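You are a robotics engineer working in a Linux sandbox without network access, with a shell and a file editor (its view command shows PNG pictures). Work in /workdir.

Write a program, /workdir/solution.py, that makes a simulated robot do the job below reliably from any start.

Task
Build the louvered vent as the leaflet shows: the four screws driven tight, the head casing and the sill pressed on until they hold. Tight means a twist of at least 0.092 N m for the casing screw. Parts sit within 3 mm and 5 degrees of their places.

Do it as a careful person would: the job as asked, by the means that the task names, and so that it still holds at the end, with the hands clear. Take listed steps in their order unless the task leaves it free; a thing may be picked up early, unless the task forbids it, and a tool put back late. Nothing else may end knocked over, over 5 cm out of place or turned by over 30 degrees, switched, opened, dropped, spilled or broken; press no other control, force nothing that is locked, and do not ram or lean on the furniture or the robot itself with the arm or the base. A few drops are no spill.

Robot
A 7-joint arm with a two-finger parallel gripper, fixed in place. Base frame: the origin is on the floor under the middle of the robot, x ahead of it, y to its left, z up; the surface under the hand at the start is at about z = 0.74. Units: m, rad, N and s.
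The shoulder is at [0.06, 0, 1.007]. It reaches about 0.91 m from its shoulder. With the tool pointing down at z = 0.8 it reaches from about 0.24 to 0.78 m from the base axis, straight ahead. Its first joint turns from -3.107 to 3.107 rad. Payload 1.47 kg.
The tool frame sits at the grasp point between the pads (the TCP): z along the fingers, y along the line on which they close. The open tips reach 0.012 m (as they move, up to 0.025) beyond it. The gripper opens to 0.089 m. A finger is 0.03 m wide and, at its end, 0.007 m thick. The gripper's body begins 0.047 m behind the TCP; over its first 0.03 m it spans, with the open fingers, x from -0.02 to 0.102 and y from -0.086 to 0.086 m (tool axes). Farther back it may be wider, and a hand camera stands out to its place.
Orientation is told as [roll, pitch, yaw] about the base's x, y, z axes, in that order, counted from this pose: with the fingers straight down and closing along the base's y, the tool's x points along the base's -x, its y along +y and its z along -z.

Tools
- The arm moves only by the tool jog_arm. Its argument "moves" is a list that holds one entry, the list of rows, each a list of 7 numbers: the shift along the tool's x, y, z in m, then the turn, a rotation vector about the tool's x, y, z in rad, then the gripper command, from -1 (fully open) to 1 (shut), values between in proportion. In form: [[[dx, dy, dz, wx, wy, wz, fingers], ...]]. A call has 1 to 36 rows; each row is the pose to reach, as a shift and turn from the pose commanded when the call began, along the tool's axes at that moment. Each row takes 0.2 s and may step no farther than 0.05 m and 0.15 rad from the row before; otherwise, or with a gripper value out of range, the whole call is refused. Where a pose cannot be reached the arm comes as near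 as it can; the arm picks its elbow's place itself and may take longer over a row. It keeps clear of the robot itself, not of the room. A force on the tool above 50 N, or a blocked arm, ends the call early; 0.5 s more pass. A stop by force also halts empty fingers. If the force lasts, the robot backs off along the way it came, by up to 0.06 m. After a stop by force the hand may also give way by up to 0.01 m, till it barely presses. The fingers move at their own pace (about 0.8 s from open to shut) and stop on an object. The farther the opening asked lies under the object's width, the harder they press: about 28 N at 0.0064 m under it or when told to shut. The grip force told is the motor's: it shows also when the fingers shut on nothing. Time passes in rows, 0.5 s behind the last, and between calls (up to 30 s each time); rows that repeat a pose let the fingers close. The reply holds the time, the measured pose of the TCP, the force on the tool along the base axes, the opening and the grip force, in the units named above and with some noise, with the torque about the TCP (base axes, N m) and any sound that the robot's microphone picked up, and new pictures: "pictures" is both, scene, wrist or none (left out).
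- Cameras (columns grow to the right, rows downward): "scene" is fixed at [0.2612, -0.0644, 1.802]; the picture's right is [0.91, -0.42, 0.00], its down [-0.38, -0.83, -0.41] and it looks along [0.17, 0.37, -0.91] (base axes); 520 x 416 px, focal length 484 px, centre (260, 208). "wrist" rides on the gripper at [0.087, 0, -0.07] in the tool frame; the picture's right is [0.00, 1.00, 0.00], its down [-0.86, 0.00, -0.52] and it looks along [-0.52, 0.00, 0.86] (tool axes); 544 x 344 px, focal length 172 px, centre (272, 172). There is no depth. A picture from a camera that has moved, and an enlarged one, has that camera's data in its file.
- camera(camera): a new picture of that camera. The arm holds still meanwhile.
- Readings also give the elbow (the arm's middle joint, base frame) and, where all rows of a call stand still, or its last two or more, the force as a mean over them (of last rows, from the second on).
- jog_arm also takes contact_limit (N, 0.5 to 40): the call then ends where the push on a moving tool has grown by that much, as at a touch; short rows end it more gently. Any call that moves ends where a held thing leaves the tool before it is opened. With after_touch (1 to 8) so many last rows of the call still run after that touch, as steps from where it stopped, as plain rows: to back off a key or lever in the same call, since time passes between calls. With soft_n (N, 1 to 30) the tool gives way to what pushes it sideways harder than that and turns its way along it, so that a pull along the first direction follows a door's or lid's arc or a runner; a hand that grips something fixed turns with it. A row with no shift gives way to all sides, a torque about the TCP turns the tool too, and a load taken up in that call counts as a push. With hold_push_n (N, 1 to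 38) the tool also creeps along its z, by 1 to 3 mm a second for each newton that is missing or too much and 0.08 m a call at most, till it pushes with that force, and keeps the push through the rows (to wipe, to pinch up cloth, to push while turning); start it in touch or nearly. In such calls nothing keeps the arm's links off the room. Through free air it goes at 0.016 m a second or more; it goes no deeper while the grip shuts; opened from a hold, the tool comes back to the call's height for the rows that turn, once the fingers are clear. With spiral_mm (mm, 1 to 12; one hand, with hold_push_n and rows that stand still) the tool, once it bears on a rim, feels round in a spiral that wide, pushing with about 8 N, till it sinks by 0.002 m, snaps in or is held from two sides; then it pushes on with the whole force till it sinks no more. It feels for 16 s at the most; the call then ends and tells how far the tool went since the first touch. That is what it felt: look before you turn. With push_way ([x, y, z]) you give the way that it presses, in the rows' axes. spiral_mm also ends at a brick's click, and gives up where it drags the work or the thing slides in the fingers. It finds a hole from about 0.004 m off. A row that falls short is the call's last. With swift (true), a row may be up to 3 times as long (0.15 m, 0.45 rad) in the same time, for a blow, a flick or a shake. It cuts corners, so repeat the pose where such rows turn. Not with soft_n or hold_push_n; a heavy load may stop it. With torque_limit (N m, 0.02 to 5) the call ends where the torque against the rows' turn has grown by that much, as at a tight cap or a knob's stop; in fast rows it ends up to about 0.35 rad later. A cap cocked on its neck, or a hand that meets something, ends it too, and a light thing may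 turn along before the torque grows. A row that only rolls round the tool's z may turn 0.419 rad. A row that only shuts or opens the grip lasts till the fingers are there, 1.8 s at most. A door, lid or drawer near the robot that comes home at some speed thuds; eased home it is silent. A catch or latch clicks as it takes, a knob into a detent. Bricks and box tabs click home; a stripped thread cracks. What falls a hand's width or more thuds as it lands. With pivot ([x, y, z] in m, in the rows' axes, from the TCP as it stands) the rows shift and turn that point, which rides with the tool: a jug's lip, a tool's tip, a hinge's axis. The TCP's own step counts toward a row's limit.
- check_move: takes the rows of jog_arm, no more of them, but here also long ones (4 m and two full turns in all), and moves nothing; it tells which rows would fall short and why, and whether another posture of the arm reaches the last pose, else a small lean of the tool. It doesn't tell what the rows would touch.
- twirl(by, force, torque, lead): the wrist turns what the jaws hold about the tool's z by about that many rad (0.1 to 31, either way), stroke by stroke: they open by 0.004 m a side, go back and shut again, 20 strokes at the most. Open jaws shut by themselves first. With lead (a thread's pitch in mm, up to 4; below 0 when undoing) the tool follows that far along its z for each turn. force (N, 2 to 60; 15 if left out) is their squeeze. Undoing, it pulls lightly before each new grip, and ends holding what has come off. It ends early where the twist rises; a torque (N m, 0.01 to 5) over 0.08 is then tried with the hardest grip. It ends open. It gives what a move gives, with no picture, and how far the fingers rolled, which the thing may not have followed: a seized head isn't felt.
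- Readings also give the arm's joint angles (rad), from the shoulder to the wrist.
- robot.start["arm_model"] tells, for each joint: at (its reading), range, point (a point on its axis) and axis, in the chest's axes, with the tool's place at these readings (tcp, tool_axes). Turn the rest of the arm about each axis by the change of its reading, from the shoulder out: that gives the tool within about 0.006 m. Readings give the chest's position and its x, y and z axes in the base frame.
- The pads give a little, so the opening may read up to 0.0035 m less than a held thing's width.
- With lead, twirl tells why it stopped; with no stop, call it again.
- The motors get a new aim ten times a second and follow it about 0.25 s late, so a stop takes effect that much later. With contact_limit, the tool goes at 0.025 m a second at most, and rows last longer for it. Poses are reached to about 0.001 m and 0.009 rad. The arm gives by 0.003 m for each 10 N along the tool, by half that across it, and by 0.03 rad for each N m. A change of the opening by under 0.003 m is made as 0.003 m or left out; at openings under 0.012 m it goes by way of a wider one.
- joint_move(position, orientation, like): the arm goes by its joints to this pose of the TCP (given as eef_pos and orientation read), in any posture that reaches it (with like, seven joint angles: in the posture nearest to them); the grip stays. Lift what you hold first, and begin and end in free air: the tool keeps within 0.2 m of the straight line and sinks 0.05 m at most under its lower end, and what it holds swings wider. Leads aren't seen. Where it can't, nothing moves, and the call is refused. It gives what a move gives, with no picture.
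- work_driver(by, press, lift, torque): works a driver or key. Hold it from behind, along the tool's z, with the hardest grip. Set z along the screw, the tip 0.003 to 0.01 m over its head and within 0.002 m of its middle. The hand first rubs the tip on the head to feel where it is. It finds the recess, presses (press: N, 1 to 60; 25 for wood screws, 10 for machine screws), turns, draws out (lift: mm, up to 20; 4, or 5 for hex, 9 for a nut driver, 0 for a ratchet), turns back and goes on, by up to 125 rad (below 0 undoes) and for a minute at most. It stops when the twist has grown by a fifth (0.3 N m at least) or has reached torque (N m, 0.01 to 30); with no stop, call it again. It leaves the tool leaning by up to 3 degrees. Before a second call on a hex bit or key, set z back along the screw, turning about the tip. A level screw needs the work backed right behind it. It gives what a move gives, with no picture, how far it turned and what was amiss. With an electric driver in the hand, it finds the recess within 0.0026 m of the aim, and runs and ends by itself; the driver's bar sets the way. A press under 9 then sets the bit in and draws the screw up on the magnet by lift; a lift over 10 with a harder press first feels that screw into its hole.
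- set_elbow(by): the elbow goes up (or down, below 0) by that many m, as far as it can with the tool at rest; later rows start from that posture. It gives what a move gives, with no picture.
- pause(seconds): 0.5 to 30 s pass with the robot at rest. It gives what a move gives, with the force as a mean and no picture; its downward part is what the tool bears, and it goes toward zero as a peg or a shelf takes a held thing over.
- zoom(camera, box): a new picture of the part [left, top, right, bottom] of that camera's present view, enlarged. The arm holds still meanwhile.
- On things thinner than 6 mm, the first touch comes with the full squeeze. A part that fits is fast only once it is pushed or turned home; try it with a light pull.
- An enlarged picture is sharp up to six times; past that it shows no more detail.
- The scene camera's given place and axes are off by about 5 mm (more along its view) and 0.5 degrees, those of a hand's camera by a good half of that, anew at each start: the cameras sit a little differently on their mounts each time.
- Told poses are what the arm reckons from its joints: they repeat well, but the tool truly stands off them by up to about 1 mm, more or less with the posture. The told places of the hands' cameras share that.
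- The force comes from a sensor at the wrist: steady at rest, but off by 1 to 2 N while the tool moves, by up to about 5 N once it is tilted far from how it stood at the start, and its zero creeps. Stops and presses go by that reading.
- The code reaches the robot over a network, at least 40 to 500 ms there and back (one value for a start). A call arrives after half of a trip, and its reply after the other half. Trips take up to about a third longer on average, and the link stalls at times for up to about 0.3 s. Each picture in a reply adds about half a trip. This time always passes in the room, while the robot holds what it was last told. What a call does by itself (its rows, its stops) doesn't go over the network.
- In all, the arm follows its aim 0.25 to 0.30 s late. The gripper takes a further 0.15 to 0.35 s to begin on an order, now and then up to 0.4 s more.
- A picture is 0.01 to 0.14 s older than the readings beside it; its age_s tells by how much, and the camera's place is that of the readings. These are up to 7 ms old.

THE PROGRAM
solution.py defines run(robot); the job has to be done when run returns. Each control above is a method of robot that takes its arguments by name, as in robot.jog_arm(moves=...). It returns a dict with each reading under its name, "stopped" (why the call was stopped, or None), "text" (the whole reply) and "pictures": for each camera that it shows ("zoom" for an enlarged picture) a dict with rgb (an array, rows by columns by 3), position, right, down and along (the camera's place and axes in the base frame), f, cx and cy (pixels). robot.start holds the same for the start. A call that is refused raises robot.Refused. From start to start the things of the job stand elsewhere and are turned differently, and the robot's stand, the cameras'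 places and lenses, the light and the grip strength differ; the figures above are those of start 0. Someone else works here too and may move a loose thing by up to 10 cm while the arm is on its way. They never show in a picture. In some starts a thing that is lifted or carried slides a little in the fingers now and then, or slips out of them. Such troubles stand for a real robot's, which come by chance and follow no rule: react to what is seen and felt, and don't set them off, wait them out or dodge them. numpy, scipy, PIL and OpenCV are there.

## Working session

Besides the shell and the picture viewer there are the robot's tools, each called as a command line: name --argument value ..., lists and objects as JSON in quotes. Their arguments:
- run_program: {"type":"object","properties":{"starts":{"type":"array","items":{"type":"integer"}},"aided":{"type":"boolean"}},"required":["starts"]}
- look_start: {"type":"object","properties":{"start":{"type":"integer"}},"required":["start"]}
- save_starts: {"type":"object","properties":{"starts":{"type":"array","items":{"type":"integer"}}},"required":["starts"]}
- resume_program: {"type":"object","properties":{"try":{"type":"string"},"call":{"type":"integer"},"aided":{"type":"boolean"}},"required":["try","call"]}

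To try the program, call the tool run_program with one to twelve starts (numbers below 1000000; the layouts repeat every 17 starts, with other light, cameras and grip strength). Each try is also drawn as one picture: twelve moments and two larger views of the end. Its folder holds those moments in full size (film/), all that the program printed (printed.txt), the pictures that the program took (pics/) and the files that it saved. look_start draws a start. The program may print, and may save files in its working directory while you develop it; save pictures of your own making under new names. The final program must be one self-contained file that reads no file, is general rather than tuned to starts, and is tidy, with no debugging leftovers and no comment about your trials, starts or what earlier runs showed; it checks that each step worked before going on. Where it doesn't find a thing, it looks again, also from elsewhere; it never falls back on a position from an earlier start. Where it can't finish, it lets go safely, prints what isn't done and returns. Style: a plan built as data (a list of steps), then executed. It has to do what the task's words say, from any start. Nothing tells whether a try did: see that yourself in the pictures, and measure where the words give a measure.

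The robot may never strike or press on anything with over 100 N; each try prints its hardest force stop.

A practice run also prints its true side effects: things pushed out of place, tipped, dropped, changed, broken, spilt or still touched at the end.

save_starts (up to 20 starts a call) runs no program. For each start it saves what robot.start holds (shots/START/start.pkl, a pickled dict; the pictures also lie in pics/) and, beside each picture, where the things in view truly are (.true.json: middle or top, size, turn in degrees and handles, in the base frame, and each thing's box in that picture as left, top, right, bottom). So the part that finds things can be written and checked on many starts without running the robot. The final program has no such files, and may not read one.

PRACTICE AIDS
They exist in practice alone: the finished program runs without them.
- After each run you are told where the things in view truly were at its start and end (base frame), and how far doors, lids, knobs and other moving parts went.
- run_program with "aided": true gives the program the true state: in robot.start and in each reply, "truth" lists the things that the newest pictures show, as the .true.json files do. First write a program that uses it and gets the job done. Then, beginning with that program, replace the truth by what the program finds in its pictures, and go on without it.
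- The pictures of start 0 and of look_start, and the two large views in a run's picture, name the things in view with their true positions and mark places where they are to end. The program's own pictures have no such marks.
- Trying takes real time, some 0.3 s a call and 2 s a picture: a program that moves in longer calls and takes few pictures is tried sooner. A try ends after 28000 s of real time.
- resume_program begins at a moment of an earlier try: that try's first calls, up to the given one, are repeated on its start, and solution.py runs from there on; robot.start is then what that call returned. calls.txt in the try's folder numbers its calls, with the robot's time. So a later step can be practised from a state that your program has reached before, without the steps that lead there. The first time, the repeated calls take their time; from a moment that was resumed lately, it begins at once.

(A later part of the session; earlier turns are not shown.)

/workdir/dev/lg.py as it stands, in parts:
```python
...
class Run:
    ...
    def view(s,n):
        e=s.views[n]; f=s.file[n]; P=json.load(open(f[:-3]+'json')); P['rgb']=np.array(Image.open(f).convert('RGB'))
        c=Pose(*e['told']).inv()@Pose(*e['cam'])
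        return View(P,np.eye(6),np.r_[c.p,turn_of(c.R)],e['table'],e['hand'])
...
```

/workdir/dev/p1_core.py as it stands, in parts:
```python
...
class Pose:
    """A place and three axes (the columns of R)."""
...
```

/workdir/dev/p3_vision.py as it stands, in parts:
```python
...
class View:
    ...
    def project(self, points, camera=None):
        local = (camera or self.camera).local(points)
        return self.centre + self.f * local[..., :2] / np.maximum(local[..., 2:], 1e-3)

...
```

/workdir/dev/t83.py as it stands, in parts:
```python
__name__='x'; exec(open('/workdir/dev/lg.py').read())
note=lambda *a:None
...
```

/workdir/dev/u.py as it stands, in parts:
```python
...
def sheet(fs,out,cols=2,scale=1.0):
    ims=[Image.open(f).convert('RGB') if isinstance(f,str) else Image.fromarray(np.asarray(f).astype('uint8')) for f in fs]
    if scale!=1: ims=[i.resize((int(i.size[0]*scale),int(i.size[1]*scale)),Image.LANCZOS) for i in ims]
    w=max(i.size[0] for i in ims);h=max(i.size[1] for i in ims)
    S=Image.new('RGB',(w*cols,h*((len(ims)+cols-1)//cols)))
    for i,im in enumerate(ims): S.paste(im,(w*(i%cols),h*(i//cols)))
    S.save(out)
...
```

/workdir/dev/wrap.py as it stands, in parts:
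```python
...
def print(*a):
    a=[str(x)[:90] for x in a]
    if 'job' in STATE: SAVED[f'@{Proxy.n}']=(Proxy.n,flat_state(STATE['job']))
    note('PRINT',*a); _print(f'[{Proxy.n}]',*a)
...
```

View /workdir/runs/118_start166/film.png

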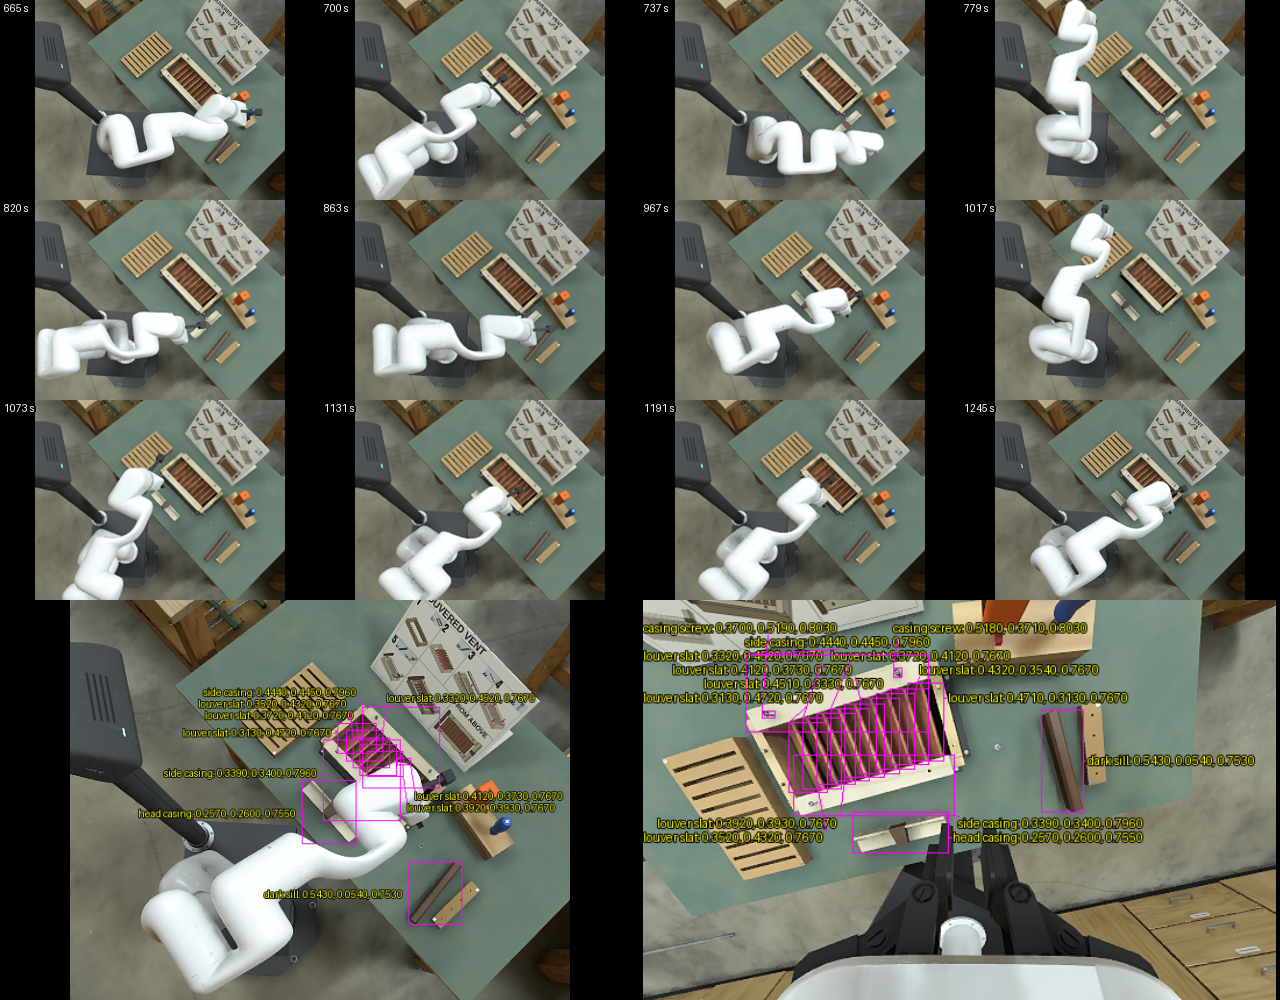

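```bash
cd /workdir; cut -c1-190 runs/118_start166/log.txt | grep -v "^ *$" | head -150; wc -l runs/118_start166/log.txt
```

```text
[395] == stand screw 4 t 666.1
[395] PRINT stand screw 4: skipped try
[399]    search thin steel [('0.22', 275, -80), ('0.21', 361, -37), ('0.20', 202, -2)]
[401]    search thin steel [('0.21', 423, -41), ('0.21', 297, -228), ('0.21', 339, -35), ('0.19', 422, -191)]
[402]    search thin steel [('0.21', 423, -41), ('0.19', 374, 31), ('0.19', 358, -33), ('0.19', 390, -41)]
[403]    search thin steel [('0.20', 359, -33), ('0.19', 201, 0), ('0.19', 374, 32), ('0.17', 237, 1)]
[404]    search thin steel [('0.32', 89, -92), ('0.31', 49, -92), ('0.30', 119, -91), ('0.23', 192, -73)]
[405]    search thin steel [('0.22', 297, -225), ('0.22', 268, -202), ('0.21', 213, -226), ('0.20', 200, -196)]
[406]    search thin steel [('0.21', 297, -225), ('0.19', 287, -277), ('0.19', 422, -190), ('0.19', 359, -236)]
[407]    search thin steel [('0.19', 422, -191), ('0.18', 391, -187), ('0.16', 500, 4), ('0.16', 368, -126)]
[409]    search thin steel [('0.19', 353, -27), ('0.19', 384, 75), ('0.18', 348, 28), ('0.18', 419, -40)]
[410]    search thin steel [('0.17', 549, 330), ('0.17', 504, 72), ('0.17', 533, 53), ('0.17', 581, 308)]
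[411]    search thin steel [('0.18', 388, 97), ('0.17', 395, 368), ('0.17', 424, 348), ('0.17', 315, 128)]
[412]    search thin steel [('0.20', 168, 138), ('0.19', 164, 171), ('0.18', 388, 97), ('0.18', 243, -4)]
[413]    search thin steel [('0.22', 192, -71), ('0.21', 302, -54), ('0.21', 355, -29), ('0.18', 201, -2)]
[414]    search thin steel [('0.18', 420, -195), ('0.18', 419, -41), ('0.17', 490, 40), ('0.17', 367, -87)]
[415]    search thin steel [('0.17', 576, 180), ('0.16', 604, -28), ('0.16', 571, -115), ('0.16', 604, 152)]
[417]    search thin steel [('0.18', -200, -143), ('0.16', -376, -109), ('0.16', -174, -71), ('0.16', -223, -27)]
[418]    search thin steel [('0.22', -152, 97), ('0.19', -223, 77), ('0.18', -180, 197), ('0.17', -247, 156)]
[419]    search thin steel [('0.22', -374, 77), ('0.19', -222, 76), ('0.18', -250, 204), ('0.17', -402, 203)]
[420]    search thin steel [('0.20', -374, 76), ('0.17', -422, -146), ('0.17', -532, 76), ('0.17', -557, 58)]
[421]    search thin steel [('0.19', -377, -207), ('0.16', -458, -276), ('0.16', -376, -109), ('0.16', -424, -276)]
[422]    search thin steel [('0.23', -190, -136), ('0.21', -224, -205), ('0.20', -376, -207), ('0.19', -219, -277)]
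[423]    search thin steel [('0.22', -191, -135), ('0.19', -135, -159), ('0.18', -166, -161), ('0.18', -174, -71)]
[425]    search thin steel [('0.26', -4, -278), ('0.25', 134, -92), ('0.25', 26, -277), ('0.24', 1, -91)]
[426]    search thin steel [('0.32', 192, -71), ('0.29', 180, -10), ('0.29', 180, -42), ('0.28', 180, 23)]
[427]    search thin steel [('0.22', -57, -90), ('0.22', 3, -91), ('0.20', 49, -92), ('0.16', 2, 135)]
[428]    search thin steel [('0.25', -159, -91), ('0.24', -4, -91), ('0.23', -61, -90), ('0.22', -113, -92)]
[429]    search thin steel [('0.22', -14, -278), ('0.20', 24, -278), ('0.20', -61, -278), ('0.17', -96, -146)]
[430]    search thin steel [('0.21', -15, -278), ('0.19', 27, -278), ('0.18', 88, -278), ('0.17', 118, -277)]
[431]    search thin steel [('0.24', 157, -91), ('0.21', 248, -196), ('0.19', 253, -111), ('0.19', 254, -80)]
[433]    search thin steel [('0.23', -29, -278), ('0.18', -60, -279), ('0.17', 3, -279)]
[435]    search thin steel [('0.24', -12, -279), ('0.23', -43, -279), ('0.20', 25, -278)]
[437]    search thin steel [('0.29', 193, -71), ('0.27', 154, -92), ('0.22', 243, 2)]
[438]    fit screw share 0.03 at [193.3 -71.4   0. ] d [ 0.6 -0.2  0. ] [0.  0.  2.6]
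[438]    fit screw share 0.38 at [216.7 -69.6   0. ] d [-0.9  2.2  0. ] [ 0.   0.  -6.2]
[440]    search thin steel [('0.32', -93, -93), ('0.31', -141, -93), ('0.30', -63, -93)]
[442]    search thin steel [('0.30', 193, -72), ('0.27', 155, -93), ('0.22', 129, -180)]
[443]    fit screw share 0.02 at [193.8 -71.7   0. ] d [1.1 0.2 0. ] [ 0.  0. -1.]
[443]    fit screw share 0.27 at [216.6 -71.9   0. ] d [-0.7  2.   0. ] [ 0.   0.  -5.4]
[443] PRINT stand screw 4: no screw was found
[446]    search cream [('0.36', 222, -97), ('0.25', 366, -207), ('0.23', 351, -56)]
[447]    fit head casing share 0.38 at [219.6 -95.4   0. ] d [-1.4 -2.1  0. ] [0. 0. 1.]
[447]    fit head casing share 0.41 at [225.7 -97.    0. ] d [-0.  -4.1  0. ] [0.  0.  0.9]
[449]    search dark [('0.72', 360, -137), ('0.60', 362, -169), ('0.59', 355, -107)]
[450]    fit sill share 0.62 at [ 359.1 -135.2    0. ] d [1.7 0.4 0. ] [0.  0.  1.5]
[450]    fit sill share 0.62 at [ 359.1 -135.2    0. ] d [-1.7 -0.4  0. ] [0.  0.  1.5]
[453]    DRAG [-14.9  -1.5   0. ] 1.0
[457]     jog_arm {'contact_limit': 2} stop: stopped in row 13: touch [] F [0.3, -0.4, 1.0] M [0.05, 0.01, -0.01] gap 0.0 z 0.7905
[457]    feel short 4.2 tcp [ 359.3 -135.7   51.2] q [-0.   0.3  0.1  2.2 -0.1  0.6  2.4]
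[458]     jog_arm {'hold_push_n': 4} stop:  [] F [1.5, -1.7, 4.8] M [0.01, 0.04, -0.01] gap 0.0 z 0.7909
[462]    search thin steel [('0.24', 302, -136), ('0.22', 276, -80), ('0.21', 202, -4)]
[464]    search thin steel [('0.28', 179, -242), ('0.27', 192, -71), ('0.26', 130, -91), ('0.26', 213, -260)]
[465]    search thin steel [('0.22', 240, 5), ('0.21', 423, -39), ('0.20', 348, -32), ('0.17', 400, 60)]
[466]    search thin steel [('0.27', 193, -71), ('0.22', 240, 5), ('0.19', 204, 1), ('0.17', 241, -81)]
[467]    search thin steel [('0.28', -93, -90), ('0.28', 11, -91), ('0.27', -22, -90), ('0.27', 69, -91)]
[468]    search thin steel [('0.22', 180, -239), ('0.21', 202, -193), ('0.19', 153, -278), ('0.18', 59, -277)]
[469]    search thin steel [('0.20', 238, -198), ('0.20', 182, -241), ('0.18', 375, -232), ('0.18', 223, -277)]
[470]    search thin steel [('0.19', 425, -189), ('0.18', 374, -233), ('0.17', 484, -84), ('0.17', 359, -125)]
[472]    search thin steel [('0.21', 240, -195), ('0.20', 203, -193), ('0.19', 155, -278)]
[474]    search thin steel [('0.32', 155, -95), ('0.28', 193, -70), ('0.22', 158, -161)]
[475]    fit screw share 0.03 at [193.9 -71.4   0. ] d [ 1.1 -0.7  0. ] [ 0.   0.  -1.6]
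[475]    fit screw share 0.24 at [216.7 -72.7   0. ] d [-0.7 -2.2  0. ] [0.  0.  9.1]
[477]    search thin steel [('0.30', 168, -278), ('0.27', 138, -279), ('0.20', 238, -194)]
[478]    fit screw share 0.09 at [ 164.8 -275.6    0. ] d [ 3.5 -2.6  0. ] [0.  0.  3.4]
[478]    fit screw share 0.12 at [ 144.5 -275.8    0. ] d [-0.7  1.5  0. ] [0.  0.  2.9]
[479]    fit screw share 0.12 at [ 141.8 -275.7    0. ] d [4.3 3.1 0. ] [ 0.   0.  -5.3]
[479]    fit screw share 0.13 at [ 160.2 -276.     0. ] d [ 0.4 -1.1  0. ] [ 0.   0.  -6.3]
[481]    search thin steel [('0.25', 263, -64), ('0.24', 298, -82), ('0.21', 400, 106), ('0.19', 388, 29)]
[482]    search thin steel [('0.20', 400, 106), ('0.18', 354, 114), ('0.17', 524, 255), ('0.17', 455, 290)]
[483]    search thin steel [('0.18', 326, 118), ('0.17', 279, 339), ('0.17', 163, 174), ('0.17', 247, 356)]
[484]    search thin steel [('0.19', 134, 94), ('0.19', 202, -4), ('0.18', 103, 94), ('0.18', 41, 94)]
[485]    search thin steel [('0.24', 134, -186), ('0.24', 154, -97), ('0.24', 193, -70), ('0.22', 162, -175)]
[486]    search thin steel [('0.21', 298, -81), ('0.21', 264, -64), ('0.20', 302, -140), ('0.20', 393, -191)]
[487]    search thin steel [('0.20', 391, -42), ('0.19', 386, 29), ('0.18', 421, -41), ('0.17', 569, 96)]
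[489]    search thin steel [('0.27', 129, -94), ('0.25', 193, -72), ('0.22', 349, -35)]
[490]    fit screw share 0.02 at [193.7 -71.5   0. ] d [0.8 0.1 0. ] [ 0.  0. -4.]
[490]    fit screw share 0.19 at [216.1 -68.4   0. ] d [-0.3  2.   0. ] [ 0.   0.  -4.8]
[492]    search thin steel [('0.23', 192, -72), ('0.22', 270, -170), ('0.21', 423, -41)]
[494]    search thin steel [('0.26', 132, -92), ('0.24', 78, -91), ('0.20', 243, -199)]
[496]    UNWIND [ 0.6 -0.1  1.   1.9  0.1  0.9 -0.1] [ 1.5 -0.1  0.   1.9  0.   0.9 -0. ] took 2.0
[498]    search thin steel [('0.19', -373, -204), ('0.18', -457, 16), ('0.18', -478, -5), ('0.18', -429, 45)]
[499]    search thin steel [('0.21', -372, 77), ('0.20', -219, 79), ('0.18', -252, 203), ('0.18', -309, 165)]
[500]    search thin steel [('0.21', -372, 77), ('0.18', -440, 238), ('0.18', -467, 211), ('0.18', -491, 187)]
[501]    search thin steel [('0.18', -601, -123), ('0.17', -575, 105), ('0.17', -601, -161), ('0.17', -554, 126)]
[502]    search thin steel [('0.19', -371, -206), ('0.18', -601, -156), ('0.18', -590, -118), ('0.18', -567, -94)]
[503]    search thin steel [('0.19', -372, -206), ('0.19', -287, -229), ('0.19', -298, -277), ('0.17', -333, -277)]
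[504]    search thin steel [('0.28', -104, -93), ('0.21', -134, -91), ('0.18', -195, -176), ('0.17', -144, -210)]
[506]    search thin steel [('0.22', -46, -279), ('0.21', -82, -279), ('0.21', 14, -278), ('0.20', -79, -91)]
[507]    search thin steel [('0.28', 193, -71), ('0.26', 136, -91), ('0.20', 87, -91), ('0.20', -38, -92)]
[508]    search thin steel [('0.39', -178, 76), ('0.37', -178, -45), ('0.37', -178, 16), ('0.34', -179, -14)]
[509]    search thin steel [('0.36', -178, -69), ('0.34', -178, -28), ('0.19', -156, -91), ('0.18', -112, -91)]
[510]    search thin steel [('0.23', -82, -279), ('0.22', -48, -279), ('0.17', -303, -278), ('0.17', -187, -278)]
[511]    search thin steel [('0.23', 10, -279), ('0.21', -47, -279), ('0.20', -86, -279), ('0.17', 50, -278)]
[512]    search thin steel [('0.30', 135, -91), ('0.20', 253, -194), ('0.19', 104, -94), ('0.17', 52, -107)]
[514]    search thin steel [('0.28', 192, -72), ('0.28', 155, -93), ('0.23', 243, 2)]
[515]    fit screw share 0.03 at [193.3 -71.3   0. ] d [1.5 0.5 0. ] [ 0.   0.  -3.6]
[515]    fit screw share 0.31 at [216.2 -68.8   0. ] d [-1.3  2.4  0. ] [ 0.   0.  -7.3]
[517]    search thin steel [('0.31', -64, 94), ('0.30', -30, 94), ('0.29', -153, 94)]
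[517] PRINT stand screw 4: no screw was found
[520]    UNWIND [ 0.7 -0.8 -0.4  2.4 -0.5  1.1  0.4] [ 0.  -0.7  0.   2.5  0.   1.  -0. ] took 1.5
[522]    search thin steel [('0.22', 200, -193), ('0.21', 349, -231), ('0.20', 239, -193), ('0.19', 422, -187)]
[523]    search thin steel [('0.22', 424, -39), ('0.19', 343, -28), ('0.19', 422, -188), ('0.18', 392, -38)]
[524]    search thin steel [('0.27', 191, -71), ('0.22', 423, -39), ('0.20', 237, 9), ('0.19', 343, -27)]
[525]    search thin steel [('0.27', 191, -71), ('0.24', 185, -279), ('0.20', 200, -192), ('0.19', 131, -91)]
[526]    search thin steel [('0.25', 184, -279), ('0.22', 200, -193), ('0.21', 215, -278), ('0.17', 239, -202)]
[527]    search thin steel [('0.18', 348, -231), ('0.17', 394, -237), ('0.17', 420, -263), ('0.16', 351, -277)]
[528]    search thin steel [('0.21', 371, -227), ('0.19', 422, -188), ('0.18', 390, -185), ('0.17', 521, -126)]
[530]    search thin steel [('0.31', 154, -95), ('0.28', 193, -71), ('0.22', 243, -1)]
[531]    fit screw share 0.03 at [193.9 -71.5   0. ] d [ 1.  -0.2  0. ] [ 0.   0.  -2.6]
[531]    fit screw share 0.23 at [216.5 -72.6   0. ] d [-0.4 -2.9  0. ] [0.  0.  9.8]
[534]    search thin steel [('0.19', 177, -278), ('0.19', 203, -191), ('0.19', 241, -193)]
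[536]    search thin steel [('0.22', 344, -37), ('0.20', 376, 32), ('0.19', 421, -41), ('0.19', 390, -43)]
[537]    search thin steel [('0.20', 387, 119), ('0.18', 481, -34), ('0.18', 449, -10), ('0.18', 562, 206)]
[538]    search thin steel [('0.20', 388, 117), ('0.20', 376, 31), ('0.18', 385, 260), ('0.18', 455, 208)]
[539]    search thin steel [('0.31', 151, 94), ('0.20', 321, -41), ('0.20', 202, -1), ('0.18', 194, -89)]
[540]    search thin steel [('0.25', 195, -219), ('0.22', 319, -128), ('0.21', 194, -91), ('0.20', 393, -192)]
[541]    search thin steel [('0.21', 391, -189), ('0.19', 421, -193), ('0.18', 348, -239), ('0.17', 506, -88)]
[542]    search thin steel [('0.18', 553, 83), ('0.17', 579, 64), ('0.17', 603, -126), ('0.17', 421, -46)]
[544]    search thin steel [('0.21', 239, -197), ('0.20', 205, -195), ('0.18', 83, -278)]
[546]    UNWIND [ 0.8 -0.5  0.6  2.2  0.4  1.  -0.3] [ 1.5 -0.4  0.   2.2  0.   0.9 -0. ] took 1.6000000000000227
[548]    search thin steel [('0.21', -222, -200), ('0.19', -376, -201), ('0.18', -224, -240), ('0.17', -290, -278)]
[549]    search thin steel [('0.21', -173, 77), ('0.20', -222, 82), ('0.19', -107, -91), ('0.17', -175, -71)]
[550]    search thin steel [('0.22', -373, 83), ('0.17', -505, 27), ('0.17', -480, 52), ('0.17', -384, 149)]
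[551]    search thin steel [('0.18', -497, 33), ('0.18', -551, -21), ('0.18', -523, 7), ('0.18', -581, -51)]
[552]    search thin steel [('0.19', -376, -201), ('0.18', -495, -169), ('0.18', -468, -143), ('0.18', -277, -278)]
[553]    search thin steel [('0.21', -230, -248), ('0.19', -224, -200), ('0.18', -262, -278), ('0.17', -229, -279)]
[554]    search thin steel [('0.21', -231, -248), ('0.21', -146, -235), ('0.21', -223, -200), ('0.21', -116, -91)]
[556]    search thin steel [('0.17', 59, -122), ('0.17', 84, -279), ('0.17', 25, -126), ('0.17', -18, -130)]
[557]    search thin steel [('0.31', 192, -72), ('0.29', 180, -43), ('0.25', 180, -11), ('0.21', 133, -90)]
[558]    search thin steel [('0.17', -182, -65), ('0.17', -70, -211), ('0.16', -135, -93), ('0.15', -36, -207)]
[559]    search thin steel [('0.30', -133, -91), ('0.19', -164, -89), ('0.17', -160, -279), ('0.17', -124, -279)]
[560]    search thin steel [('0.18', -129, -249), ('0.17', -68, -243), ('0.17', -148, -279), ('0.17', -165, -253)]
[561]    search thin steel [('0.07', 55, -295), ('0.06', 98, -410), ('0.06', 22, -553), ('0.05', 20, -329)]
[562]    search thin steel [('0.20', 201, -192), ('0.19', 250, -191), ('0.17', 165, -171), ('0.17', 261, -278)]
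[564]    search thin steel [('0.31', 154, -95), ('0.29', 193, -71), ('0.22', 158, -162)]
[565]    fit screw share 0.03 at [193.5 -71.4   0. ] d [ 0.8 -0.   0. ] [ 0.   0.  -1.8]
[565]    fit screw share 0.27 at [215.7 -73.3   0. ] d [ 0.  -2.3  0. ] [0.  0.  7.1]
[565] PRINT stand screw 4: no screw was found
[568]    UNWIND [ 0.8 -0.7 -0.4  2.4 -0.4  1.1  0.3] [ 0.2 -0.6  0.   2.4  0.   1.  -0. ] took 1.599999999999909
[570]    search thin steel [('0.27', 245, -263), ('0.22', 201, -194), ('0.21', 268, -283), ('0.20', 350, -233)]
[571]    search thin steel [('0.21', 425, -40), ('0.19', 345, -31), ('0.18', 375, 31), ('0.18', 390, -39)]
[572]    search thin steel [('0.26', 192, -72), ('0.20', 346, -31), ('0.19', 239, 4), ('0.19', 203, 1)]
[573]    search thin steel [('0.27', 192, -72), ('0.24', 131, -92), ('0.22', -4, -91), ('0.22', 91, -90)]
[574]    search thin steel [('0.22', 225, -246), ('0.20', 202, -195), ('0.19', 169, -272), ('0.19', 136, -278)]
[575]    search thin steel [('0.19', 372, -230), ('0.17', 399, -201), ('0.17', 266, -277), ('0.16', 418, -276)]
[576]    search thin steel [('0.20', 372, -230), ('0.19', 423, -189), ('0.18', 570, -120), ('0.17', 391, -186)]
[579]    search thin steel [('0.23', 172, -279), ('0.22', 200, -192), ('0.21', 349, -231)]
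[581]    search thin steel [('0.30', 154, -95), ('0.29', 193, -71), ('0.22', 243, -1)]
[582]    fit screw share 0.03 at [193.7 -71.4   0. ] d [ 0.8 -0.1  0. ] [ 0.   0.  -1.5]
410 runs/118_start166/log.txt
```

```bash
cd /workdir; grep -v "search thin" runs/118_start166/log.txt | cut -c1-170 | sed -n '30,120p'; cat dev/lg.py | head -60; cat dev/p2_parts.py
```

```text
[520]    UNWIND [ 0.7 -0.8 -0.4  2.4 -0.5  1.1  0.4] [ 0.  -0.7  0.   2.5  0.   1.  -0. ] took 1.5
[531]    fit screw share 0.03 at [193.9 -71.5   0. ] d [ 1.  -0.2  0. ] [ 0.   0.  -2.6]
[531]    fit screw share 0.23 at [216.5 -72.6   0. ] d [-0.4 -2.9  0. ] [0.  0.  9.8]
[546]    UNWIND [ 0.8 -0.5  0.6  2.2  0.4  1.  -0.3] [ 1.5 -0.4  0.   2.2  0.   0.9 -0. ] took 1.6000000000000227
[565]    fit screw share 0.03 at [193.5 -71.4   0. ] d [ 0.8 -0.   0. ] [ 0.   0.  -1.8]
[565]    fit screw share 0.27 at [215.7 -73.3   0. ] d [ 0.  -2.3  0. ] [0.  0.  7.1]
[565] PRINT stand screw 4: no screw was found
[568]    UNWIND [ 0.8 -0.7 -0.4  2.4 -0.4  1.1  0.3] [ 0.2 -0.6  0.   2.4  0.   1.  -0. ] took 1.599999999999909
[582]    fit screw share 0.03 at [193.7 -71.4   0. ] d [ 0.8 -0.1  0. ] [ 0.   0.  -1.5]
[582]    fit screw share 0.17 at [216.9 -73.1   0. ] d [-0.9 -2.5  0. ] [0.  0.  7.9]
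[594]    UNWIND [ 0.8 -0.3  0.6  2.1  0.2  0.9 -0.2] [ 1.5 -0.2  0.   2.1  0.   0.9 -0. ] took 1.599999999999909
[618]    fit screw share 0.03 at [193.2 -71.6   0. ] d [ 0.5 -0.3  0. ] [0.  0.  6.8]
[618]    fit screw share 0.34 at [216.4 -68.9   0. ] d [-0.8 -0.3  0. ] [0. 0. 1.]
[619] PRINT stand screw 4: no way to take or shift the screw
[622]    search cream [('0.61', 223, -96), ('0.38', 36, -76), ('0.31', -6, -76)]
[623]    fit head casing share 0.97 at [222.1 -97.8   0. ] d [ 1.4 -0.8  0. ] [0. 0. 1.]
[623]    fit head casing share 0.41 at [222.9 -97.7   0. ] d [-1.2 -0.1  0. ] [0. 0. 1.]
[630]    UNWIND [ 1.   0.1 -0.6  2.3  0.1  0.8 -0.5] [ 0.5  0.1 -0.1  2.3  0.   0.8 -0.4] took 1.6000000000000227
[632]    feel short 0.3 tcp [221.9 -97.3  25.4] q [ 0.5  0.3 -0.1  2.3  0.1  0.5 -0.4]
[633]    shut head casing True 41.3 tool z [  -0.    0. -100.]
[633]    draw out [(array([0., 0., 3.]), np.float64(0.0)), (array([ 0.,  0., 78.]), np.float64(0.0))] 0.03899999999999998 [ 0.1 -0.1  0. ]
[634]    feel short -0.3 tcp [221.9 -98.   28.4] q [ 0.5  0.3 -0.1  2.3  0.1  0.5 -0.4]
[635]    feel short -0.3 tcp [222.4 -98.2 103.4] q [ 0.5  0.1 -0.1  2.3  0.   0.7 -0.4]
[637]     jog_arm {'contact_limit': 2.5} stop: stopped in row 13: touch [] F [1.0, -0.3, 0.4] M [0.09, 0.22, -0.03] gap 0.0413 z 0.7648
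[637]    feel short 3.0 tcp [  -0.8 -189.4   25.4] q [ 0.8 -0.   0.1  2.8  0.   0.4 -1.4]
[641]    search dark [('0.61', 346, -134), ('0.52', 350, -164), ('0.46', 342, -105)]
[642]    fit sill share 0.96 at [ 346.1 -133.2    0. ] d [ 1.  -0.2  0. ] [ 0.   0.  -0.2]
[642]    fit sill share 0.96 at [ 346.1 -133.2    0. ] d [-1.   0.2  0. ] [ 0.   0.  -0.2]
[646]    fit screw share 0.22 at [191.3 -71.4   0. ] d [0.4 0.3 0. ] [0.  0.  3.3]
[646]    fit screw share 0.17 at [169.2 -71.6   0. ] d [ 0.5 -0.1  0. ] [0.  0.  0.4]
[649]    fit screw share 0.39 at [191.  -71.5   0. ] d [ 0.9 -0.5  0. ] [0.  0.  0.3]
[649]    fit screw share 0.33 at [168.7 -71.2   0. ] d [-0.2  1.3  0. ] [ 0.   0.  -9.9]
[650]    PINCH 0.02 0.0 0.0
[653]    fit screw share 0.31 at [191.9 -71.9   0. ] d [-0.9  0.4  0. ] [0.  0.  4.2]
[655]     jog_arm {'contact_limit': 2} stop: stopped in row 7: touch [] F [0.5, -0.9, 0.6] M [0.09, 0.12, -0.02] gap 0.0195 z 0.7648
[655]    feel short 3.5 tcp [201.8 -71.   25.5] q [ 0.3  0.3  0.1  2.3 -0.1  0.5 -2. ]
[657]    shut screw True 9.3 tool z [   0.   -0. -100.]
[660]     jog_arm {'contact_limit': 2.5} stop: stopped in row 7: touch [] F [0.4, -0.4, 0.3] M [0.03, 0.08, -0.02] gap 0.0093 z 0.7653
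[660]    feel short 3.0 tcp [239.4 -80.1  26. ] q [ 0.4  0.4  0.   2.2  0.   0.6 -1. ]
[665]    fit screw share 0.01 at [233.5 -70.2   0. ] d [0.2 0.  0. ] [ 0.   0.  -5.3]
[665]    fit screw share 0.12 at [233.8 -92.5   0. ] d [ 0.6 -0.7  0. ] [0.  0.  0.1]
[691]    UNWIND [ 0.8 -0.2  0.6  2.   0.2  0.9 -0.1] [ 1.4 -0.2 -0.   2.  -0.   0.9  0. ] took 1.5
[713]    fit screw share 0.03 at [232.9 -70.6   0. ] d [0.5 0.2 0. ] [0.  0.  1.5]
[713]    fit screw share 0.21 at [253.7 -80.7   0. ] d [-0.6 -0.6  0. ] [0.  0.  0.5]
[713] PRINT stand screw 4: no screw was found
[716]    search cream [('0.28', 7, -83), ('0.25', 3, -185), ('0.24', 351, -200)]
[718]    search dark [('0.59', 346, -133), ('0.48', 350, -162), ('0.47', 342, -99)]
[719]    fit sill share 0.94 at [ 346.2 -133.5    0. ] d [-1.  0.  0.] [ 0.   0.  -0.2]
[719]    fit sill share 0.94 at [ 346.2 -133.5    0. ] d [ 1. -0.  0.] [ 0.   0.  -0.2]
[723]    fit screw share 0.01 at [233.  -70.5   0. ] d [0.  0.3 0. ] [ 0.   0.  -2.3]
[723]    fit screw share 0.12 at [246.5 -88.5   0. ] d [ 0.6 -1.   0. ] [0.  0.  4.6]
[761] PRINT stand screw 4: no screw was found
[764]    UNWIND [ 0.7 -0.8 -0.4  2.4 -0.5  1.1  0.4] [ 0.  -0.8  0.   2.5  0.   1.  -0. ] took 1.599999999999909
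[786]    UNWIND [ 0.9 -0.5  0.6  2.2  0.4  1.  -0.3] [ 1.5 -0.4  0.   2.2  0.   0.9 -0. ] took 1.599999999999909
[807] PRINT stand screw 4: no screw was found
[818]    UNWIND [ 0.7 -0.9 -0.4  2.4 -0.4  1.3  0.4] [ 0.  -0.8  0.   2.4  0.   1.3 -0. ] took 1.5
[835]    fit screw share 0.07 at [ 125.  -274.2    0. ] d [ 2.2 -2.6  0. ] [0.  0.  5.4]
[835]    fit screw share 0.01 at [ 112.3 -274.2    0. ] d [8.2 2.  0. ] [0.  0.  1.1]
[837]    UNWIND [ 0.8 -0.3  0.7  2.1  0.3  0.9 -0.2] [ 1.5 -0.2  0.   2.1  0.   0.9 -0. ] took 1.599999999999909
[860]    fit screw share 0.01 at [233.1 -70.5   0. ] d [0.  0.2 0. ] [ 0.   0.  -1.3]
[860]    fit screw share 0.15 at [233.1 -93.8   0. ] d [-0.3 -0.4  0. ] [0.  0.  0.8]
[864] PRINT stand screw 4: no screw was found
[867]    UNWIND [ 0.8 -0.5 -0.5  2.2 -0.3  1.   0.2] [ 0.1 -0.4  0.   2.2  0.   0.9 -0. ] took 1.599999999999909
[879]    fit screw share 0.01 at [233.7 -70.7   0. ] d [ 1.2 -0.3  0. ] [ 0.  0. -1.]
[879]    fit screw share 0.21 at [234.4 -91.9   0. ] d [ 0.7 -0.8  0. ] [0. 0. 7.]
[891]    UNWIND [ 0.8 -0.2  0.6  2.   0.2  0.9 -0.1] [ 1.4 -0.2 -0.   2.  -0.   0.9  0. ] took 1.6000000000001364
[912]    fit screw share 0.38 at [  94.3 -173.4    0. ] d [ 3.3 -0.3  0. ] [0.  0.  5.1]
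[912]    fit screw share 0.41 at [  73.1 -171.5    0. ] d [-1.6 -0.3  0. ] [0.  0.  6.9]
[917]    fit screw share 0.02 at [232.8 -70.4   0. ] d [0.4 0.4 0. ] [ 0.   0.  -0.2]
[917]    fit screw share 0.18 at [252.2 -82.3   0. ] d [-0.1  1.6  0. ] [ 0.   0.  -7.2]
[917] PRINT stand screw 4: no screw was found
[919] PRINT Not done: stand screw 4, drive screw 1, drive screw 2, drive screw 3, drive screw 4, put the driver 
import sys,glob,json,pickle,time; sys.path.insert(0,'/workdir/dev')
from u import *
for f in sorted(glob.glob('/workdir/dev/p[0-9]_*.py')): exec(open(f).read())
np.set_printoptions(precision=1,suppress=True,linewidth=200)
PARTS={v.name:v for v in list(globals().values()) if isinstance(v,Part)}
class Run:
    def __init__(s,name):
        s.d=sorted(glob.glob(f'/workdir/runs/{name}*'),key=len)[0]; s.log,s.saved=pickle.load(open(s.d+'/log.pkl','rb'))
        fs=sorted([f for f in glob.glob(s.d+'/pics/*.png') if not f.split('/')[-1].startswith('000')],key=lambda f:int(f.split('/')[-1].split('_')[0]))
        vs=[e for e in s.log if e['kind']=='view']; s.file=dict(zip([e['n'] for e in vs],fs[len(fs)-len(vs):])); s.views={e['n']:e for e in vs}
    def view(s,n):
        e=s.views[n]; f=s.file[n]; P=json.load(open(f[:-3]+'json')); P['rgb']=np.array(Image.open(f).convert('RGB'))
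        c=Pose(*e['told']).inv()@Pose(*e['cam'])
        return View(P,np.eye(6),np.r_[c.p,turn_of(c.R)],e['table'],e['hand'])
    def of(s,kind,**k): return [e for e in s.log if e['kind']==kind and all(e.get(a)==b for a,b in k.items())]
    def truth(s,n,name): return [t for t in s.views[n]['truth'] or [] if name in t['name']]
    def pic(s,n):
        v=s.view(n); im=v.rgb.copy()
        for e in s.log:
            if e['n']!=n: continue
            if e['kind']=='fit':
                draw(v,PARTS[e['part']],Pose(*e['out']),im); cv2.putText(im,'%.2f'%e['share'],(4,34),0,0.5,(255,255,0),1)
            if e['kind']=='hole' and e['pixel'] is not None: cv2.drawMarker(im,tuple(np.int32(e['pixel']+0.5)),(255,0,255),0,7)
            if e['kind']=='search':
                for a,p in e['found']:
                    q=np.int32(v.project(Pose(*p)@(e['faces'][0][1]*MM*Z))); cv2.circle(im,tuple(q),9,(255,0,255),1); cv2.putText(im,'%.2f'%a,tuple(q+8),0,0.4,(255,255,0),1)
        cv2.putText(im,f"{n} {s.views[n]['step']}",(4,16),0,0.5,(255,255,0),1)
        return im
def draw(v,part,pose,im=None,col=(255,0,255)):
    im=v.rgb.copy() if im is None else im
    for m,p,n in v._outline(part,pose):
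        for q in v.project(pose@p): cv2.circle(im,(int(round(q[0])),int(round(q[1]))),0,col,-1)
    return im
if __name__=='__main__' and len(sys.argv)>2:
    import os
    ims=[]
    for a in sys.argv[2:]:
        if '_' in a: r=Run(a)
        elif '-' in a: lo,hi=map(int,a.split('-')); ims+=[r.pic(n) for n in r.views if lo<=n<=hi]
        else: ims.append(r.pic(int(a)))
    sheet(ims,'/workdir/pics/a.png',int(sys.argv[1]),float(os.environ.get('S',1)))
def unflat(o):
    if isinstance(o,list): return [unflat(v) for v in o]
    if isinstance(o,tuple):
        if o[0]=='#part': return globals()[o[1]]
        if o[0]=='#robot': return None
        if o[0]=='#dd': return defaultdict(list,{unflat(k):unflat(v) for k,v in o[1]})
        if o[0]=='#dict': return {unflat(k):unflat(v) for k,v in o[1]}
        if o[0]=='#tuple': return tuple(unflat(v) for v in o[1])
        x=object.__new__(globals()[o[1]]); x.__dict__.update({k:unflat(v) for k,v in o[2].items()}); return x
    return o
def state(run,step):
    j=unflat(Run(run).saved[step][1]); j.eye.arm=j.arm; return j
def why(j,pose,gap,skip=()):
    q=j.arm.model.posture(pose)
    if q is None: return 'unreachable'
    pts,rad=j._spheres(pose,q,gap); names=[n for n in j.room.things if not n.startswith(tuple(skip))]
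    c={n:j.room.clearance(pts,rad,[m for m in j.room.things if not n.startswith(m)]) for n in names}
    n=min(c,key=c.get); return f'ease {j.arm.model.ease(q):.2f} {n} {c[n]*1000:.0f} q {q}'


# ---------------------------------------------------------------- the parts

# Each material's tone as it differs from the table's: log(red / green), log(blue / green) and
# log(green); then how far the hue and the brightness may stray.
MATERIALS = {
    "table": ((0.0, 0.0, -0.2), 0.055, 1.0),
    "pine": ((0.24, -0.13, 0.45), 0.07, 0.35),
    "cream": ((0.17, -0.02, 0.45), 0.06, 0.4),
    "dark": ((0.39, -0.13, -0.55), 0.11, 0.9),
    "slat": ((0.52, -0.2, -0.1), 0.11, 0.7),
    "steel": ((0.14, 0.1, -0.5), 0.07, 0.75),
    "orange": ((0.85, -0.55, -0.2), 0.33, 1.0),
    "blue": ((-0.35, 0.65, -0.5), 0.3, 1.0),
}


def rectangle(x0, x1, y0, y1):
    return np.array([(x0, y0), (x1, y0), (x1, y1), (x0, y1)]) * MM


def circle(radius, x=0, y=0):
    angles = np.linspace(0, 2 * np.pi, 16, endpoint=False)
    return (np.c_[np.cos(angles), np.sin(angles)] * radius + (x, y)) * MM


def upright(outline, *heights):
    """The corners of an outline in x and y, set at some heights (mm)."""
    return np.array([(x, y, z * MM) for x, y in outline for z in heights])


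def lengthwise(section, *places):
    """The corners of a section in y and z, set at some places along x (mm)."""
    return np.array([(x * MM, y, z) for y, z in section for x in places])


def rounded_box(half, radius, bottom, top):
    """The corners of a square bar with rounded edges (mm)."""
    angles = np.linspace(0, np.pi / 2, 4)
    rings = []
    for angle in angles:
        quarter = (np.c_[np.cos(angles), np.sin(angles)] * np.cos(angle) * radius + half - radius) * MM
        inset = radius * (1 - np.sin(angle))
        rings += [upright(quarter * signs, bottom + inset, top - inset)
                  for signs in ((1, 1), (-1, 1), (-1, -1), (1, -1))]
    return np.vstack(rings)


class Part:
    """A part in its own axes: x along it, z up, the origin under its middle.

    pieces: (material, corners) of convex pieces, whose outlines are fitted to pictures.
    holes: (material, rim) of holes in it.
    faces: (material, height, outlines, margin) of top faces, by which it is searched for.
    """

    def __init__(self, name, size, pieces, faces=(), holes=()):
        self.name, self.pieces, self.faces, self.holes = name, pieces, faces, holes
        self.length, self.width, self.height = np.array(size) * MM
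        self.corners = np.vstack([corners for _, corners in pieces])
        low, high = self.corners.min(0), self.corners.max(0)
        low[2] = min(low[2], 0)
        self.middle, self.half = (low + high) / 2, (high - low) / 2
        self.flips = [Pose(self.middle, turn(np.pi * axis)) @ Pose(-self.middle) for axis in (0 * Z, Z, X, Y)]
        self.box = np.c_[low, high].ravel() / MM
        self.bulk = self.grid(0.025)

    def restings(self, pose, table):
        """The poses in which the part may rest along the line on which it lies: on the table, or propped up."""
        middle = pose @ self.middle
        for quarter, about in product(range(4), (0, np.pi)):
            if middle[2] < table + 0.022:
                level = Pose.flat(*middle[:2], table + self.half[2 - quarter % 2], pose.yaw)
            else:
                level = Pose(middle - 0.01 * Z, axes_from(Z - pose.x * pose.x[2], pose.x))
            yield level @ Pose(R=turn(Z * about) @ turn(X * quarter * np.pi / 2)) @ Pose(-self.middle)

    def grid(self, spacing):
        """Points that fill the part's box."""
        ticks = [np.linspace(-half, half, 2 + int(2 * half / spacing)) for half in self.half]
        return self.middle + np.stack(np.meshgrid(*ticks), -1).reshape(-1, 3)


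FRAME_HEIGHT = 50 * MM
SCREW_HOLES = np.array([(u, v, 50) for v in (74, -74) for u in (-105, 105)]) * MM
HOLE_SHADE = 0.7 * MM
PEGS = [(u, side * v) for u, v in ((-156, 30), (-50, 74), (50, 74), (156, 45)) for side in (1, -1)]
FRAME_BOXES = [*((u - 3, u + 3, v - 3, v + 3, 50, 58) for u, v in PEGS),
               *((-165, 165, v - 9, v + 9, 0, 50) for v in (-73, 73)),
               *((u - 9, u + 9, -82, 82, 0, 50) for u in (-156, 156)),
               *((-157, 157, v - 9, v + 9, 0, 16) for v in (-90, 90)),
               *((u - 8, u + 8, -74, 74, 0, 16) for u in (-173, 173))]
GROOVE_MOUTHS = (23.65 + 28 * (np.arange(9) - 4)) * MM
GROOVE_LENGTH = 62.8 * MM
RACK_SLOTS = 28 * (np.arange(9) - 4) * MM
RACK_BOXES = [(-80, 80, -135, 135, 0, 4), (-80, -67.5, -135, 135, 0, 25), (67.5, 80, -135, 135, 0, 25),
              *((-80, 80, max(y - 10, -135), min(y + 10, 135), 0, 25) for y in range(-126, 127, 28))]
RACK_HALF = np.array([80, 135]) * MM
RACK_HEIGHT = 25 * MM
SLAT_FOOT = 5 * MM
PEG_HEIGHT = 8 * MM
PEG_HOLES = np.array([(-50, 0, 13), (50, 0, 13)]) * MM
END_PEGS = 156 * MM
KEYSTONE = np.array([(-11, -20.5), (11, -20.5), (16.5, 20.5), (-16.5, 20.5)]) * MM
SCREW_HEAD = Pose((0, 0, 4.5 * MM), turn(Y * 5.5 * DEG))
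SCREW_TIP = SCREW_HEAD @ Pose((26.2 * MM, 0, 0))
SCREW_SHANK = SCREW_HEAD @ lengthwise(rectangle(-0.6, 0.6, 0, 0), *range(4, 23))
SCREW_STANDS = 15 * MM
DRIVER_FOOT = 7 * MM
STAND_HEIGHT = 70 * MM
CROSS = [rectangle(-6, 6, -1.2, 1.2), rectangle(-1.2, 1.2, -6, 6)]
HAND_DRIVER_FACES = [("not blue", 197, CROSS, 4)]
BIT_SIDE = np.array([(0, 0.5), (7.1, 3), (15, 3)]) * MM

FRAME = Part("frame", (330, 164, 50), [("pine", upright(rectangle(-165, 165, -82, 82), 50))], [
    ("pine", 50, [rectangle(-165, 165, -82, -64), rectangle(-165, 165, 64, 82),
                  rectangle(-165, -147, -82, 82), rectangle(147, 165, -82, 82)], 14)])
SLAT = Part("slat", (131, 7, 58), [
    ("slat", np.r_[lengthwise(rectangle(-3.5, 3.5, 7, 51), -65.5, 65.5),
                   lengthwise(rectangle(-3.5, 3.5, 3, 55), -63.5, 63.5),
                   lengthwise(rectangle(-1.2, 1.2, 0, 58), -62.2, 62.2)])])
SLOTTED = np.r_[SLAT.corners[SLAT.corners[:, 2] > 0.02] + SLAT_FOOT * Z, upright(rectangle(-65.5, 65.5, -3.5, 3.5), 25)]
RACK = Part("rack", (131, 231, 63), [("slat", SLOTTED + y * Y) for y in RACK_SLOTS],
            [("slat", 45, [rectangle(-68, 68, y - 6, y + 6) for y in RACK_SLOTS / MM], 16)])
CASING = Part("side casing", (287, 32, 13),
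              [("cream", upright(rectangle(-143.5, 143.5, -16, 16), 0, 13))],
              [("cream", 11, [rectangle(-143.5, 143.5, -16, 16)], 8)],
              [("cream", upright(circle(2.7, x), 13)) for x in (-105, 105)])
SILL = Part("sill", (196, 23, 27),
            [("dark", np.r_[upright(rectangle(-98, 98, -11.5, 11.5), 0, 22.5),
                            upright(rectangle(-98, 98, -7, 7), 27)])],
            [("dark", 18, [rectangle(-98, 98, -12, 12)], 12)])
HEAD = Part("head casing", (196, 41, 30),
            [("cream", np.r_[upright(rectangle(-80, 80, -19.75, 19.75), 0),
                             upright(rectangle(-98, 98, -19.75, 19.75), 16)]),
             ("cream", upright(rectangle(-98, 98, 14.75, 19.75), 16, 26)),
             ("dark", upright(KEYSTONE, 16, 30))],
            [("cream", 16, [rectangle(-98, -17, -20, 20), rectangle(17, 98, -20, 20)], 8),
             ("dark", 27, [KEYSTONE], 6)])
SCREW = Part("screw", (28.5, 9, 9),
             [("not table", SCREW_HEAD @ np.r_[lengthwise(circle(2.5), -2.9), lengthwise(circle(3.8), -1.3, 2.3)]),
              ("not table", SCREW_HEAD @ np.r_[lengthwise(circle(1.8), 2, 24.5), lengthwise(circle(1), 26.2)])],
             [(material, 3.5, [rectangle(-2.3, 2.3, -4.2, 4.2), rectangle(0, 26, -2, 2)], 4)
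              for material in ("thin steel", "not table")])
STANDING_HEAD = Part("screw head", (9, 9, 15), [("not cream", upright(circle(4.4), 10.5, 13.5))])
DRIVER = Part("driver", (42, 42, 220), [("orange", rounded_box(21, 6.5, 112.7, 220))],
              [("not orange", 227, CROSS, 6), ("orange", 227, [rectangle(-18, 18, -18, 18)], 14)])
DRIVER_BOX = (-22, 22, -22, 22, 60, 221)
```

```bash
cd /workdir; cat > dev/t90.py <<'E'
__name__='x'; exec(open('/workdir/dev/lg.py').read())
r=Run('118_start166')
ims=[]
for n in (438,618,646,649,653,665,713,917):
    v=r.view(n); im=v.rgb
    e=[e for e in r.log if e['n']==n and e['kind']=='fit']
    p=v.project(Pose(*e[0]['out']).p) if e else (im.shape[1]/2,im.shape[0]/2)
    print(n,im.shape,p)
    x,y=int(p[0]),int(p[1]); h=min(130,im.shape[0]//2)
    c=cv2.getRectSubPix(im,(2*h,2*h),(float(x),float(y)))
    c=cv2.resize(c,(320,320)); cv2.putText(c,str(n),(4,16),0,0.5,(255,255,0),1); ims.append(c)
sheet(ims,'/workdir/pics/a.png',4,1)
E
python3 dev/t90.py
```

```text
438 (344, 544, 3) [246.6 179.1]
618 (344, 544, 3) [244.8 177.2]
646 (344, 544, 3) [298.4 160.7]
649 (344, 544, 3) [301.9 160. ]
653 (344, 544, 3) [267.4 234.1]
665 (344, 544, 3) [261.4 140.4]
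713 (344, 544, 3) [235.5 162.3]
917 (344, 544, 3) [236.1 161.6]
```

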